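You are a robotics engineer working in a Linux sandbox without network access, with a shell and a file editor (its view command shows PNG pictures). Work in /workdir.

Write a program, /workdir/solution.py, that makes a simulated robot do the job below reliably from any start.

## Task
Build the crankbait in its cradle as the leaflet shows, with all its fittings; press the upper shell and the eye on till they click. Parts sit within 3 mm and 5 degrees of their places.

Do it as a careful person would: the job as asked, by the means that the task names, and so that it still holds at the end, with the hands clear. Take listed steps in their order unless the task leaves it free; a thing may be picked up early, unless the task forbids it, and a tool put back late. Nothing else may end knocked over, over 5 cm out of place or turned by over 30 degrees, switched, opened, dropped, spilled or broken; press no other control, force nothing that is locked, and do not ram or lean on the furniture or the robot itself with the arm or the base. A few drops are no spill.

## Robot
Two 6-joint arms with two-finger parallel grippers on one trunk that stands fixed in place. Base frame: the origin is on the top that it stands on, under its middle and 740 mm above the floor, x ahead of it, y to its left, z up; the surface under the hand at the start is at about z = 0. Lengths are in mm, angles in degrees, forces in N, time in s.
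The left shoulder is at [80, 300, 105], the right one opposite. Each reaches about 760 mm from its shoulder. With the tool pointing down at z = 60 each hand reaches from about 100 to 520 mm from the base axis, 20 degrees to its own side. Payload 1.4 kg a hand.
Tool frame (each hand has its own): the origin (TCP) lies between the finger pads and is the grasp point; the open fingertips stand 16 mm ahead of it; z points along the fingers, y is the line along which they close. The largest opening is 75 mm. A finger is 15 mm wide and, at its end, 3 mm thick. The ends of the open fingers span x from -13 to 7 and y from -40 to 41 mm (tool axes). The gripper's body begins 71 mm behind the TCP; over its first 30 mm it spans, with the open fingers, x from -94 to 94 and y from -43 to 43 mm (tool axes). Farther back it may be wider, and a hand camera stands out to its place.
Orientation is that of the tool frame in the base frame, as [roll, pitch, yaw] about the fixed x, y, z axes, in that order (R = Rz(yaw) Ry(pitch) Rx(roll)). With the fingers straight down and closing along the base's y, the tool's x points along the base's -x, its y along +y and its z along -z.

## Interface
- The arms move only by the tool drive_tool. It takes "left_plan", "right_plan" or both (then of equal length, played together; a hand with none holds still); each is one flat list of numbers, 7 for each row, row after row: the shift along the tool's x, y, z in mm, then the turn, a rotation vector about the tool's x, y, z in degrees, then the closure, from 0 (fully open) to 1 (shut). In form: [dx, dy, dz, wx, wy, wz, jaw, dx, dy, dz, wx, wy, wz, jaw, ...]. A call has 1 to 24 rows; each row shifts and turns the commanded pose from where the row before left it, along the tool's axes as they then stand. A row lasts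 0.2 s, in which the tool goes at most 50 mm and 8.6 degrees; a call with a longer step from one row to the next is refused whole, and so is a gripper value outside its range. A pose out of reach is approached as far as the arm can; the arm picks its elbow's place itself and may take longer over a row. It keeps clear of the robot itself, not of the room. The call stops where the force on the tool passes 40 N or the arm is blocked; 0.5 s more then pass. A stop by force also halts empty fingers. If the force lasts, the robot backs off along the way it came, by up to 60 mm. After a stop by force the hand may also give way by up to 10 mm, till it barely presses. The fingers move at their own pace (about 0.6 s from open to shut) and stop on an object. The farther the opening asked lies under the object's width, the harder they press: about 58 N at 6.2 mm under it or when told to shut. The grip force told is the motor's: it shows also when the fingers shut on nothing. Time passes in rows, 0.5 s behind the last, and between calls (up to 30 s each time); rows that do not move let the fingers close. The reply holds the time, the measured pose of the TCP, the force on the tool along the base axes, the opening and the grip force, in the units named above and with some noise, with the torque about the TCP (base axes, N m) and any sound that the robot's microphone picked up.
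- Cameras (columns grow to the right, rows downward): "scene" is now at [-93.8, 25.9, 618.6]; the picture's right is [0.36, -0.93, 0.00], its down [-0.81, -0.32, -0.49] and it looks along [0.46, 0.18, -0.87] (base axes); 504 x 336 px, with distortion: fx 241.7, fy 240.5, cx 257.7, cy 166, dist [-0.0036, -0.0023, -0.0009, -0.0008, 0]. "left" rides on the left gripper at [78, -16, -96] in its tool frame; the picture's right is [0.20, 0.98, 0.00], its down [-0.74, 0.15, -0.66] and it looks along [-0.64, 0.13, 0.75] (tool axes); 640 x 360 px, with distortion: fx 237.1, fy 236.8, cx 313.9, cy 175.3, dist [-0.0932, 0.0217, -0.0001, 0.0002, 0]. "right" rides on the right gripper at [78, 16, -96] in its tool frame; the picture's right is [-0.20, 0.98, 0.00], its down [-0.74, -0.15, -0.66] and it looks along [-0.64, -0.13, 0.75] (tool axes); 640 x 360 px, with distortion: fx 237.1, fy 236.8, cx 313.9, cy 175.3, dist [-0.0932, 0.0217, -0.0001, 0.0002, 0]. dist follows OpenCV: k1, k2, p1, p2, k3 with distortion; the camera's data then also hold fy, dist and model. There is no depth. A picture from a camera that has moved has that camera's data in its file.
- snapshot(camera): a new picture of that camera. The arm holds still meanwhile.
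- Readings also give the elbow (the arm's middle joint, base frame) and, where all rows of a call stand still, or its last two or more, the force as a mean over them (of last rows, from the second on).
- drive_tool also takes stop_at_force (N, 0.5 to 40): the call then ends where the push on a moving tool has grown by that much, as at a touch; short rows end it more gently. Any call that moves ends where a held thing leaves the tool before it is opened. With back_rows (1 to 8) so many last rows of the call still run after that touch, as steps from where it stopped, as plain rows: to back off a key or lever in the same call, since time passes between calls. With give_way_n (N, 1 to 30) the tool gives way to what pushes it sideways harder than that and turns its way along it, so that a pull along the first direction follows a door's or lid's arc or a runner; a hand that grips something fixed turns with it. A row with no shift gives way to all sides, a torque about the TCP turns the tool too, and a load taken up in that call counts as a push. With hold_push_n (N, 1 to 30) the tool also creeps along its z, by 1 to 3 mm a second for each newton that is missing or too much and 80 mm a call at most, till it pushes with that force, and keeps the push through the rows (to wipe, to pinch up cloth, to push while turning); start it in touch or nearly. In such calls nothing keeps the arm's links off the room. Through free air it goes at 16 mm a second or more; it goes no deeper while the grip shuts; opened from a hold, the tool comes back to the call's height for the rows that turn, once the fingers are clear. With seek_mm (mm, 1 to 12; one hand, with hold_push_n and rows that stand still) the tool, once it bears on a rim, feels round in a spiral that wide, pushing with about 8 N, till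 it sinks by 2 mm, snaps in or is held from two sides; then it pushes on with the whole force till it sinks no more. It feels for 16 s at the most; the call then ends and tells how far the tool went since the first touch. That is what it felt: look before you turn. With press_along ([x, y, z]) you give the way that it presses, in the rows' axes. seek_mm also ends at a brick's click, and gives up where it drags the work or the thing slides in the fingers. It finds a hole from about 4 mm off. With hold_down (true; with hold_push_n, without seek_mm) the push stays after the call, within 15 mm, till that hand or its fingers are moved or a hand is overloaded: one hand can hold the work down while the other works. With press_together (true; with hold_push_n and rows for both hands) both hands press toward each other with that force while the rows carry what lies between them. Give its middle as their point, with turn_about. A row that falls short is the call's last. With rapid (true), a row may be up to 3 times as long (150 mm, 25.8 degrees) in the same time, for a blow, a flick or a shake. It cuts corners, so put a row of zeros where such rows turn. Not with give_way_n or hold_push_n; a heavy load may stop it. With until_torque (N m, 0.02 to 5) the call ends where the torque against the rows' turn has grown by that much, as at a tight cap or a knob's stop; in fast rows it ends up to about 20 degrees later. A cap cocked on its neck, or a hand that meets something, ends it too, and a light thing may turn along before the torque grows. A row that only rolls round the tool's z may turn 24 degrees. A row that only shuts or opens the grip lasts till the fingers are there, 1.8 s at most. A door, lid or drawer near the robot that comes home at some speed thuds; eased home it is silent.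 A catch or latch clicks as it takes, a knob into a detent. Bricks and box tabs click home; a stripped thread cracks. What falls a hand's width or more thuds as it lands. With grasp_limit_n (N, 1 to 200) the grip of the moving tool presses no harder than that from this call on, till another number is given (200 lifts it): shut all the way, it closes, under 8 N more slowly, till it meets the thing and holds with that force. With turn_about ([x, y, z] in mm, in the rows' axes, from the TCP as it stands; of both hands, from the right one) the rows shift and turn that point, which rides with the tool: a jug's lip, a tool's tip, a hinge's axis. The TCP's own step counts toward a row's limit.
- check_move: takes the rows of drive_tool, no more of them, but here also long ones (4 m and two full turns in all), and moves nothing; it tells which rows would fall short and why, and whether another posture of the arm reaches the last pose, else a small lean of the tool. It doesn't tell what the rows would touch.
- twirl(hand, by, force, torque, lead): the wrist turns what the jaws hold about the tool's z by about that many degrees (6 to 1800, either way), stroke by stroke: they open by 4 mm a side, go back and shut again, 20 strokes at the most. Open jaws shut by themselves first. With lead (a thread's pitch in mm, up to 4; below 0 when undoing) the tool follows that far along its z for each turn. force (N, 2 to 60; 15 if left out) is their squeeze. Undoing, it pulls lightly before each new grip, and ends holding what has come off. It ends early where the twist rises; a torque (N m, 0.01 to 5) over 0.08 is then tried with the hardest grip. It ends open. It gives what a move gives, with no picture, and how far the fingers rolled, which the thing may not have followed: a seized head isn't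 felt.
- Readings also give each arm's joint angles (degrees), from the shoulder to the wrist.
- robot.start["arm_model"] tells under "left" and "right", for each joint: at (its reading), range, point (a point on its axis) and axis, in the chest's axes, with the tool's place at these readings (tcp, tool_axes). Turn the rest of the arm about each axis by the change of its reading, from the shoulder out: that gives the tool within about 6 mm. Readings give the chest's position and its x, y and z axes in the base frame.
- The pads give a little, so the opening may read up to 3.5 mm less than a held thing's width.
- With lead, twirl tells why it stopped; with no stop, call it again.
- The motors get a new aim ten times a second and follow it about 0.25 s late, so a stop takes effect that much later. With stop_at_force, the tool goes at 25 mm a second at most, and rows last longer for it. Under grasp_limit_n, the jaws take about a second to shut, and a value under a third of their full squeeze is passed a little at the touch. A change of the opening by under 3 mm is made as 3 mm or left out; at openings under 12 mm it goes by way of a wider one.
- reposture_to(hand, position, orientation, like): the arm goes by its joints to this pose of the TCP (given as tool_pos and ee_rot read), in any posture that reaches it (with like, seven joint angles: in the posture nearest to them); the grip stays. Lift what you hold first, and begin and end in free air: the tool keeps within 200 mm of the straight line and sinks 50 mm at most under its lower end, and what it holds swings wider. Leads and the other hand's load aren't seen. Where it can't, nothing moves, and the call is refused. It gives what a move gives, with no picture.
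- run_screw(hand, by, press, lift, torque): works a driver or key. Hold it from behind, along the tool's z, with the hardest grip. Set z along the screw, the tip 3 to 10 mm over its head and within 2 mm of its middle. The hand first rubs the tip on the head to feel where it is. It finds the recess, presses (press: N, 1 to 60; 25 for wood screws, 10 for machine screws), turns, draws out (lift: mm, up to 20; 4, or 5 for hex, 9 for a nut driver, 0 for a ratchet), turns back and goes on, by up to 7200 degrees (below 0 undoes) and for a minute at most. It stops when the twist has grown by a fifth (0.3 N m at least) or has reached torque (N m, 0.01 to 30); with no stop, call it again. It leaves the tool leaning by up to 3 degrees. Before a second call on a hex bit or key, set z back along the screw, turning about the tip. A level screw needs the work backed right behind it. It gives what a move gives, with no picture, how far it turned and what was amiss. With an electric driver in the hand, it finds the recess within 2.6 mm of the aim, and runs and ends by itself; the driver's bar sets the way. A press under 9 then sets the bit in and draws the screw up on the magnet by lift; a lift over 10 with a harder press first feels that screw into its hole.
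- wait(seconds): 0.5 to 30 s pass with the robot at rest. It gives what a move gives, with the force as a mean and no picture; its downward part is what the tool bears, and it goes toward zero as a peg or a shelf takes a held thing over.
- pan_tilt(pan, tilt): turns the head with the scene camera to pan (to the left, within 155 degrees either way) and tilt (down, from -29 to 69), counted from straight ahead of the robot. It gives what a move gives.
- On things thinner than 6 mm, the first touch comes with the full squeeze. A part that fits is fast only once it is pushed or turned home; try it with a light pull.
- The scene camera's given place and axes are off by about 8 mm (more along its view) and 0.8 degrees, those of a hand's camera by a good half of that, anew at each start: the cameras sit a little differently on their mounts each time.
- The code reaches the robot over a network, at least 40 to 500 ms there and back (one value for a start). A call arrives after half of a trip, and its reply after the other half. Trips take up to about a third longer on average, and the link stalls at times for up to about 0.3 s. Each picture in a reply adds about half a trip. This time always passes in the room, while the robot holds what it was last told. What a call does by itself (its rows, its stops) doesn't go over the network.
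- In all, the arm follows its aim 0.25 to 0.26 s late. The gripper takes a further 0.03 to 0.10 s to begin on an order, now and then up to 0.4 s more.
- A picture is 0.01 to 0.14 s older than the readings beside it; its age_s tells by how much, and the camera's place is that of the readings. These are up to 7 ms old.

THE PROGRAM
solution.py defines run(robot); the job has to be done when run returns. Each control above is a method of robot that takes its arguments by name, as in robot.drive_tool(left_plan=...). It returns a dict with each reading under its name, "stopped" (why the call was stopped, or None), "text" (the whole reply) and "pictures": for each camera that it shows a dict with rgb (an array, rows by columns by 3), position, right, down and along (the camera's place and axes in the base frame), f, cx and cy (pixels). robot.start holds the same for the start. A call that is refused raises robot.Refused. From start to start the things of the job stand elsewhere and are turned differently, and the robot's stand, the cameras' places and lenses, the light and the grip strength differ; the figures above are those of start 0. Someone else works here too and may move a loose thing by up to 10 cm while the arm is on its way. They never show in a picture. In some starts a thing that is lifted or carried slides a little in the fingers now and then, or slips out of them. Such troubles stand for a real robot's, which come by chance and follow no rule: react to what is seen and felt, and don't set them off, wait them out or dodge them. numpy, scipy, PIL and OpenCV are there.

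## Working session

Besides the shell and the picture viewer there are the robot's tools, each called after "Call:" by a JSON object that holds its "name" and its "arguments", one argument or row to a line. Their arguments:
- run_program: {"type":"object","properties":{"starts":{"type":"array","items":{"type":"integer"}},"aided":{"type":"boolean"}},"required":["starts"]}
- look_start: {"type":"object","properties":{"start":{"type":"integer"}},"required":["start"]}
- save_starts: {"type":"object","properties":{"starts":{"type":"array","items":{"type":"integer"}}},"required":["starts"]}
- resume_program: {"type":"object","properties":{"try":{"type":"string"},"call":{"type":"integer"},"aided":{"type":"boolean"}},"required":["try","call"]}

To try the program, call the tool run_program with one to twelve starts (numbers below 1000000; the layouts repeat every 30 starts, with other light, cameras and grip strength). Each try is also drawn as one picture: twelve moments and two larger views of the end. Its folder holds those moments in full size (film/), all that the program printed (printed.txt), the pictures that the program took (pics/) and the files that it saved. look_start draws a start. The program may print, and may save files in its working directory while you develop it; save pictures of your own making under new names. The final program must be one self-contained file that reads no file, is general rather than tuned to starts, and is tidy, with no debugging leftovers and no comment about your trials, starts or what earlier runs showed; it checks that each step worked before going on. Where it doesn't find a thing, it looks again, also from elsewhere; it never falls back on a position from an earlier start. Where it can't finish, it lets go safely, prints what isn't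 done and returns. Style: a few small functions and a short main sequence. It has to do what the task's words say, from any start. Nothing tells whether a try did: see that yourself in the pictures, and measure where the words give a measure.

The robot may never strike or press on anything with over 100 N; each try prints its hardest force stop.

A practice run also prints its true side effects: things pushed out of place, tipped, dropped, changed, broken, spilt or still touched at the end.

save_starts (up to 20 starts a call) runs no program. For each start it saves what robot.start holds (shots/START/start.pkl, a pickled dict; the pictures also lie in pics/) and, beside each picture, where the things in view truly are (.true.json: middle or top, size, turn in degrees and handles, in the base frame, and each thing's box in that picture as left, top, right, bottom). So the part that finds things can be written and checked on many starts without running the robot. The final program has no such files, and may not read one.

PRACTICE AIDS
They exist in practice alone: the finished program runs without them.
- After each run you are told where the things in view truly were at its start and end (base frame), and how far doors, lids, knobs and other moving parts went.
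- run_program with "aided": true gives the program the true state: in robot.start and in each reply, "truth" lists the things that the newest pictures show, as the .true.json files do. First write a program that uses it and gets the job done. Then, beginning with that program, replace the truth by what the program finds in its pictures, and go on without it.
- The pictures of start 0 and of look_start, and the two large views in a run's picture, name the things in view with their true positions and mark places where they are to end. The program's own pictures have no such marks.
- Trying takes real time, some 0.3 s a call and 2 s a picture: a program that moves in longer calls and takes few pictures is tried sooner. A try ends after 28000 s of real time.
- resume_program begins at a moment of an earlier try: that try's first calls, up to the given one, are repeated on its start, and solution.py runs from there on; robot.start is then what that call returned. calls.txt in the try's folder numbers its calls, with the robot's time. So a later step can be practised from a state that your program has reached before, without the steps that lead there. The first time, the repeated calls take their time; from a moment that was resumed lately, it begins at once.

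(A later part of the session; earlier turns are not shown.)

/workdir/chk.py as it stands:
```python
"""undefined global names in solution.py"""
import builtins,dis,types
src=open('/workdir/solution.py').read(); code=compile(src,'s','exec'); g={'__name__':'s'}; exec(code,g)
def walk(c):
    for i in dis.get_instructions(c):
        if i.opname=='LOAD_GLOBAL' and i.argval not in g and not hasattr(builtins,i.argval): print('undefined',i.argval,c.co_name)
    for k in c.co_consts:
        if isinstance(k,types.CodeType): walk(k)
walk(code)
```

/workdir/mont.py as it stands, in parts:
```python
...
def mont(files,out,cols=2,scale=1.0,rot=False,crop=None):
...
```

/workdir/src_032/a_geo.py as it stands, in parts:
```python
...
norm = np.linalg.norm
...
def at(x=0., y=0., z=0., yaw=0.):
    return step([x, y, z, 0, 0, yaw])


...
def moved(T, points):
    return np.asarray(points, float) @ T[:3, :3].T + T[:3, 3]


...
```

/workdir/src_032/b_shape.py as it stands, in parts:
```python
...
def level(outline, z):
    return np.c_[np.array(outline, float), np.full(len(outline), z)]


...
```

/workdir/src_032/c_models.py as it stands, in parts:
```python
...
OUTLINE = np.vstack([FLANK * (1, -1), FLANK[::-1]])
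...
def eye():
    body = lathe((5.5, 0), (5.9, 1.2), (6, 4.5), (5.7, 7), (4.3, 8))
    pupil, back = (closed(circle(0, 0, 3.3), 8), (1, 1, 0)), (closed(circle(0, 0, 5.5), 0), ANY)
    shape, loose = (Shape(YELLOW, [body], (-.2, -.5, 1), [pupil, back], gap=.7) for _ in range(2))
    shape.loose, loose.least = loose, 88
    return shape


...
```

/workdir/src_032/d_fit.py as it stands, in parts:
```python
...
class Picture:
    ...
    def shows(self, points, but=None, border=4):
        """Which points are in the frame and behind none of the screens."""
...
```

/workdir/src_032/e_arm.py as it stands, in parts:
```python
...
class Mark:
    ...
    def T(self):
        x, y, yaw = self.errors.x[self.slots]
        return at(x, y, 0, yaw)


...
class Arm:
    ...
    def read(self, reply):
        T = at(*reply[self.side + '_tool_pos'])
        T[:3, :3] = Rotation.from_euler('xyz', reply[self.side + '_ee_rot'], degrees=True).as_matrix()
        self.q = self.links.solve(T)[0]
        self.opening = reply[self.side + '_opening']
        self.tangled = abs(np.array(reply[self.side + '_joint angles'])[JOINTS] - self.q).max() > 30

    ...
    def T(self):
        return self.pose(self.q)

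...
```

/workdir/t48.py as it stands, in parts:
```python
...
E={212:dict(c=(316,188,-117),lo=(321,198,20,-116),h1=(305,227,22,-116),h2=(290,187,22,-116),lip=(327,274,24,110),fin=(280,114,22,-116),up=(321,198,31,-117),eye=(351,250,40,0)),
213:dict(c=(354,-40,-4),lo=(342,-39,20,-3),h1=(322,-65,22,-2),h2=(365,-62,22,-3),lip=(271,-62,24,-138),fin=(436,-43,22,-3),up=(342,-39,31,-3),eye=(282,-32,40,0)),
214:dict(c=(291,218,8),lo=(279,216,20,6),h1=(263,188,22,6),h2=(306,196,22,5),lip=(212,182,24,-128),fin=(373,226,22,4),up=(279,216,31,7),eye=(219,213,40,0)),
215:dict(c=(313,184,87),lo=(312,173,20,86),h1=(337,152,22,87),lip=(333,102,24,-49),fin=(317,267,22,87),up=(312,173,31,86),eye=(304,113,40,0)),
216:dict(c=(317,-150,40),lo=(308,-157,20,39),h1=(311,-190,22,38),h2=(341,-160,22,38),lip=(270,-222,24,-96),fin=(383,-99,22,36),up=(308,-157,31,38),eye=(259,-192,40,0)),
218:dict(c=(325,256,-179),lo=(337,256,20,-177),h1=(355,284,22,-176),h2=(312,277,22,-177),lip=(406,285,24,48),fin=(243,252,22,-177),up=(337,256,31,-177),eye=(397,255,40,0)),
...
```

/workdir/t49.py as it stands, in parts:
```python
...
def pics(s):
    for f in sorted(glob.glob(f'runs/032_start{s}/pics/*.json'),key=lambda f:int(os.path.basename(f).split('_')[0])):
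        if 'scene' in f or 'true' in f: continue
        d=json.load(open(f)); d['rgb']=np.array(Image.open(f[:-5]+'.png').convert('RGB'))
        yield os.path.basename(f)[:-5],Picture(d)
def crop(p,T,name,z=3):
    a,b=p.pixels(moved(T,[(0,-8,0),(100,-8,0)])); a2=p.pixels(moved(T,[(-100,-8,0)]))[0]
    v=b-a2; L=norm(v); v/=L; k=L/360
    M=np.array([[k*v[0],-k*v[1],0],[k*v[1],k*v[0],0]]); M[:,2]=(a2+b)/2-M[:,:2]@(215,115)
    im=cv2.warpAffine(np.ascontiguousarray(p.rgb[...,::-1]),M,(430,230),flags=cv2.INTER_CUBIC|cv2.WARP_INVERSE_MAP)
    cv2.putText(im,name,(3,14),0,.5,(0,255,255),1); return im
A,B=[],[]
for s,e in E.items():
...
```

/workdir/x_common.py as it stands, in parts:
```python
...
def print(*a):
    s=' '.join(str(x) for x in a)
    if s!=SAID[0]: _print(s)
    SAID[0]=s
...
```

View /workdir/v/a.png

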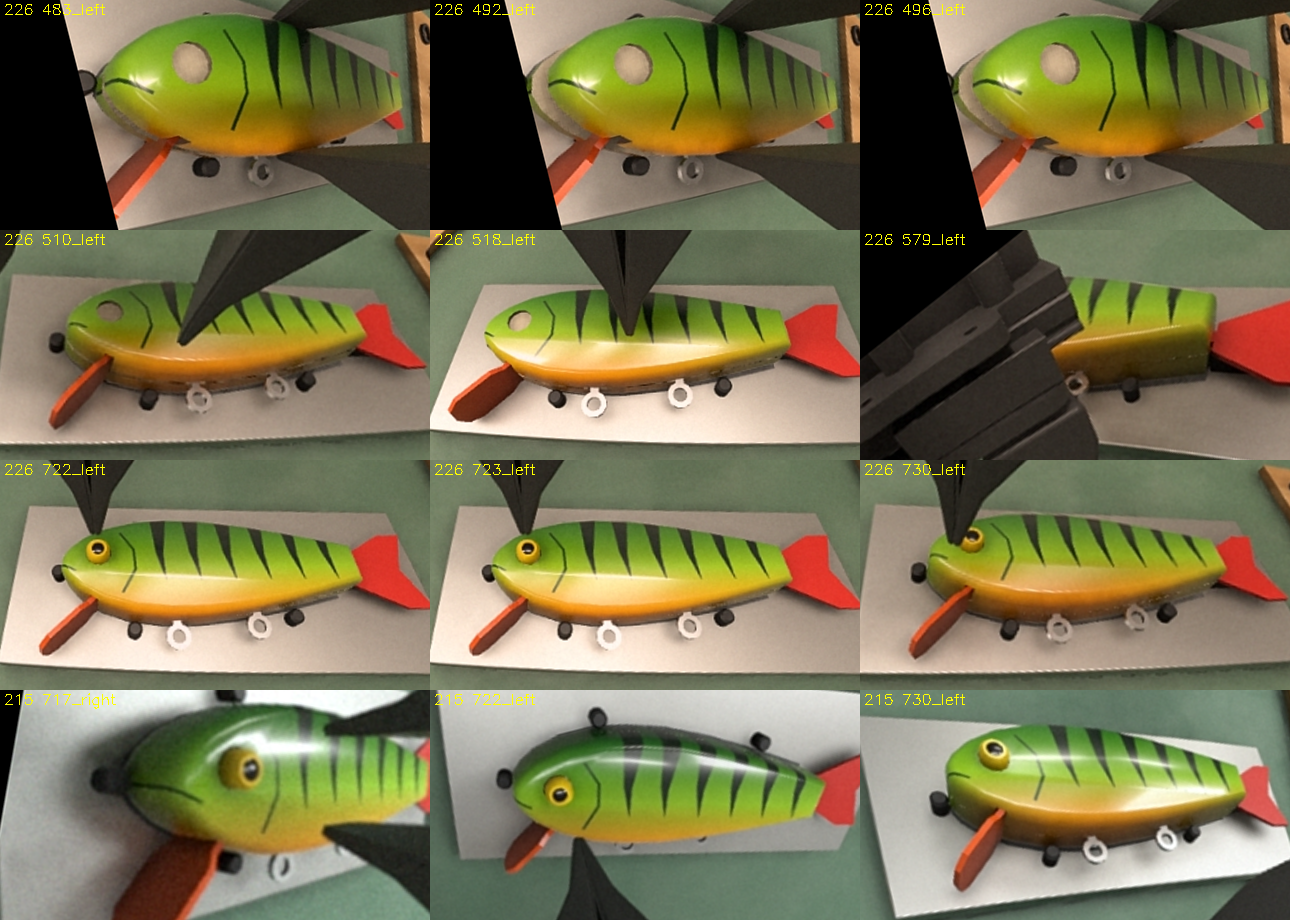

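View /workdir/runs/032_start219/film.png

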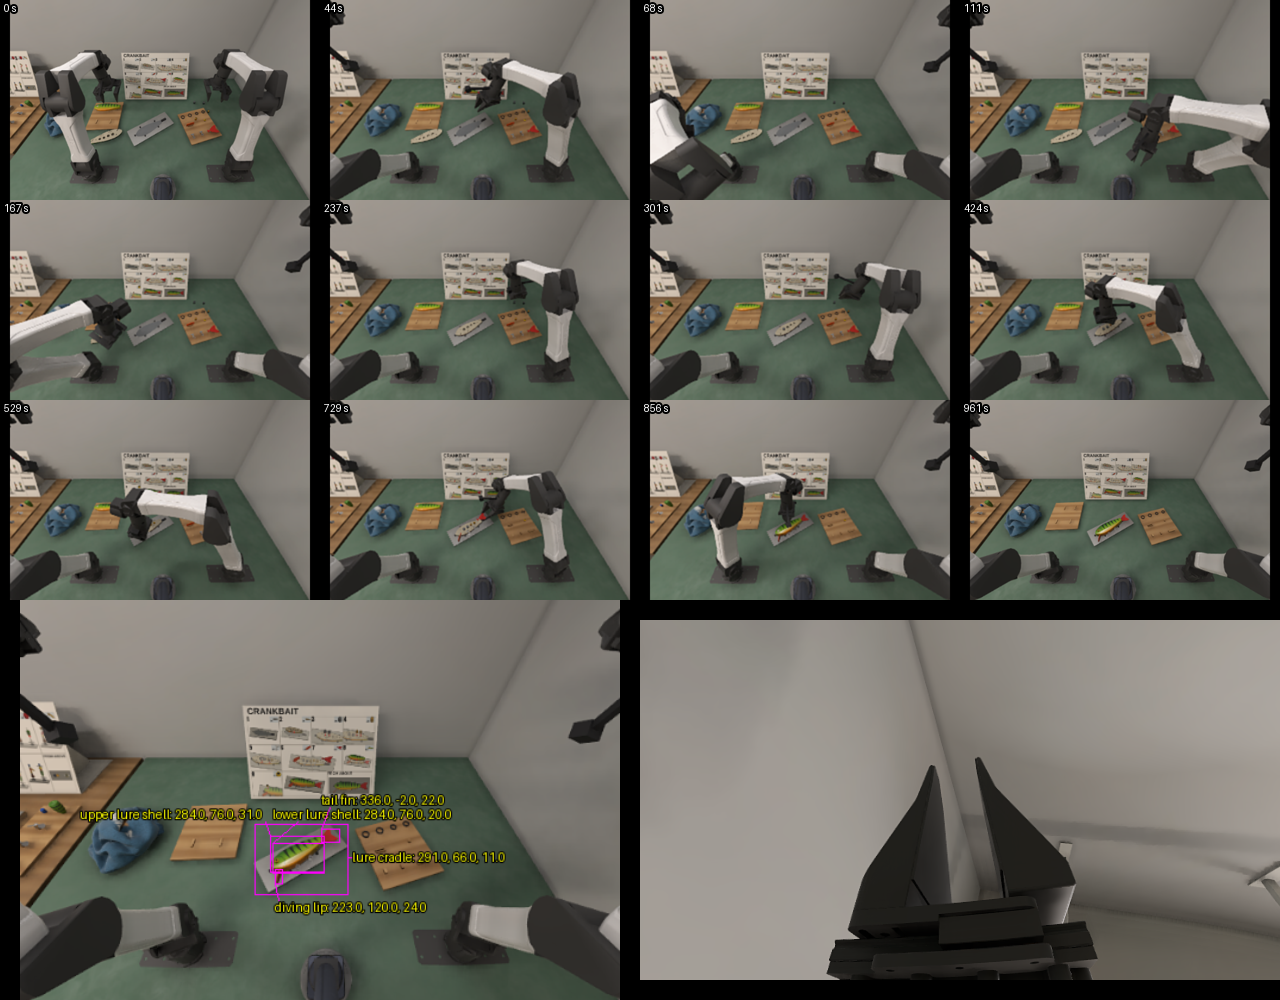

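```bash
cd /workdir && cat > t51.py <<'E'
exec(open('t49.py').read().split('A,B=[],[]')[0])
A=[]
s=226; e=E[s]; T=at(*e['lo'][:2],24,e['lo'][3])
P=[(n,p) for n,p in pics(s) if 400<int(n.split('_')[0])<465 and p.shows(moved(T,level(OUTLINE,0))).all() and norm(p.eye-T[:3,3])<300]
for n,p in P[-3:]: A.append(crop(p,T,f'{s} {n}'))
def small(p,name):
    im=cv2.resize(np.ascontiguousarray(p.rgb[::-1,::-1,::-1]),(430,230),interpolation=cv2.INTER_AREA); cv2.putText(im,name,(3,14),0,.5,(0,255,255),1); return im
Q=[(n,p) for n,p in pics(219) if 58<int(n.split('_')[0])<90]
for n,p in Q[:6]: A.append(small(p,'219 '+n)); print(n,p.eye)
Q=[(n,p) for n,p in pics(226) if 520<int(n.split('_')[0])<700]
print([(n,p.eye.round().tolist()) for n,p in Q][::3])
mont(A,'v/a.png',3)
E
rm -f v/a.png; python t51.py; sed -n 60,76p runs/032_start219/calls.txt | tr '\n' ';'
```

```text
060_right [ 395.1 -266.9  302.9]
062_right [ 228.2 -183.9  222. ]
065_right [ 179.2 -393.8  236.2]
067_right [ 299.3 -225.8  253.6]
070_right [ 487.7 -348.6  299.4]
073_right [ 60.  -26.4 253.8]
[('525_left', [380.0, -162.0, 210.0]), ('535_left', [381.0, -166.0, 198.0]), ('549_left', [332.0, -8.0, 84.0]), ('556_left', [335.0, 0.0, 74.0]), ('566_left', [183.0, 23.0, 191.0]), ('574_left', [176.0, 10.0, 152.0]), ('581_left', [122.0, -29.0, 157.0]), ('591_left', [208.0, 110.0, 145.0]), ('600_left', [150.0, -25.0, 142.0]), ('607_left', [244.0, 46.0, 42.0]), ('618_left', [252.0, 47.0, 74.0]), ('625_left', [246.0, 58.0, 66.0]), ('636_left', [161.0, -26.0, 196.0]), ('643_left', [156.0, -26.0, 153.0]), ('650_left', [123.0, -30.0, 152.0]), ('660_left', [207.0, 112.0, 139.0]), ('669_right', [131.0, 3.0, 164.0]), ('679_right', [245.0, -57.0, 204.0]), ('689_left', [262.0, -7.0, 150.0]), ('698_left', [332.0, 141.0, 195.0])]
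60 124.8 s drive_tool;61 125.7 s drive_tool;62 125.8 s snapshot;63 148.1 s drive_tool;64 148.9 s reposture_to;65 153.3 s drive_tool;66 153.4 s snapshot;67 158.8 s drive_tool;68 158.9 s snapshot;69 160.9 s drive_tool;70 162.3 s drive_tool;71 163.4 s reposture_to;72 167.2 s drive_tool;73 167.4 s snapshot;74 173.7 s drive_tool;75 174.5 s drive_tool;76 174.6 s snapshot;
```

View /workdir/v/a.png

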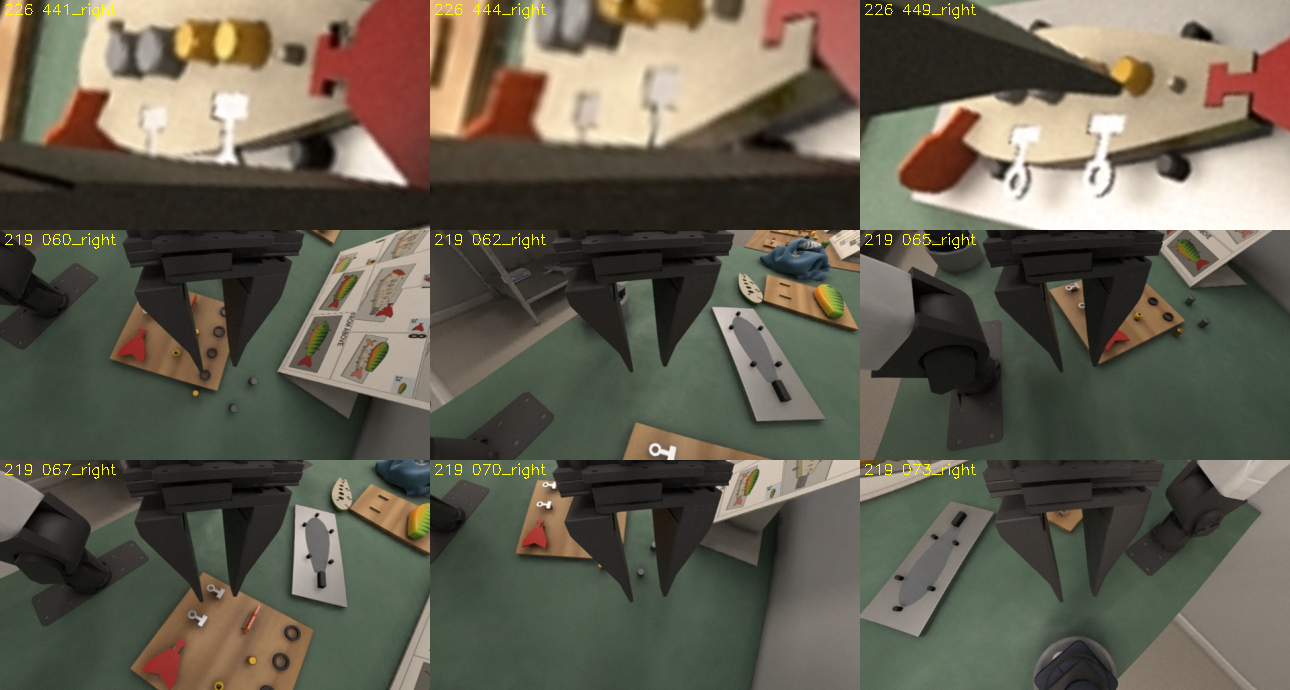

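View /workdir/runs/032_start226/film.png

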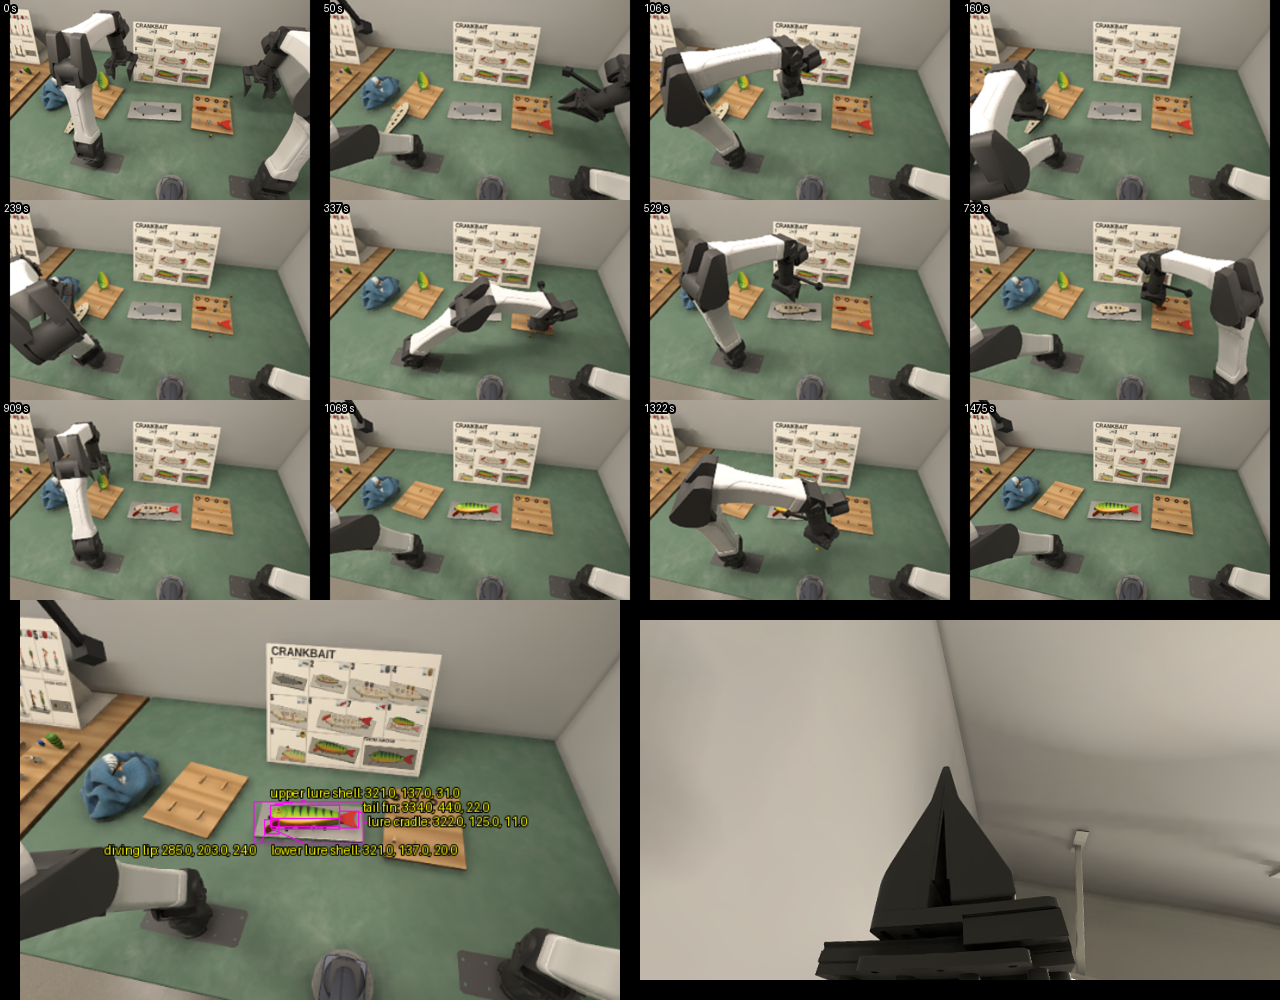

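```bash
cd /workdir && cmp solution.py runs/032_start228/solution.py && echo same; python chk.py; grep -nE "open\(|pickle|truth|trial|start [0-9]|TODO|debug|imwrite|sleep" solution.py; grep -n "print(" solution.py; grep -n "^import\|^from" solution.py; wc -l solution.py
```

```text
same
586:    """A Kalman filter for the gap between the arms' readings and the truth.
2131:            print(f'{trouble}; trying again')
2156:        print(f'Stopped: {trouble}. Not done:', ', '.join(part.name for part in bench.parts if not part.placed))
8:import contextlib
9:import functools
10:import itertools
12:import cv2
13:import numpy as np
14:from scipy.linalg import block_diag
15:from scipy.ndimage import gaussian_filter1d
16:from scipy.spatial import ConvexHull
17:from scipy.spatial.transform import Rotation
2158 solution.py
```

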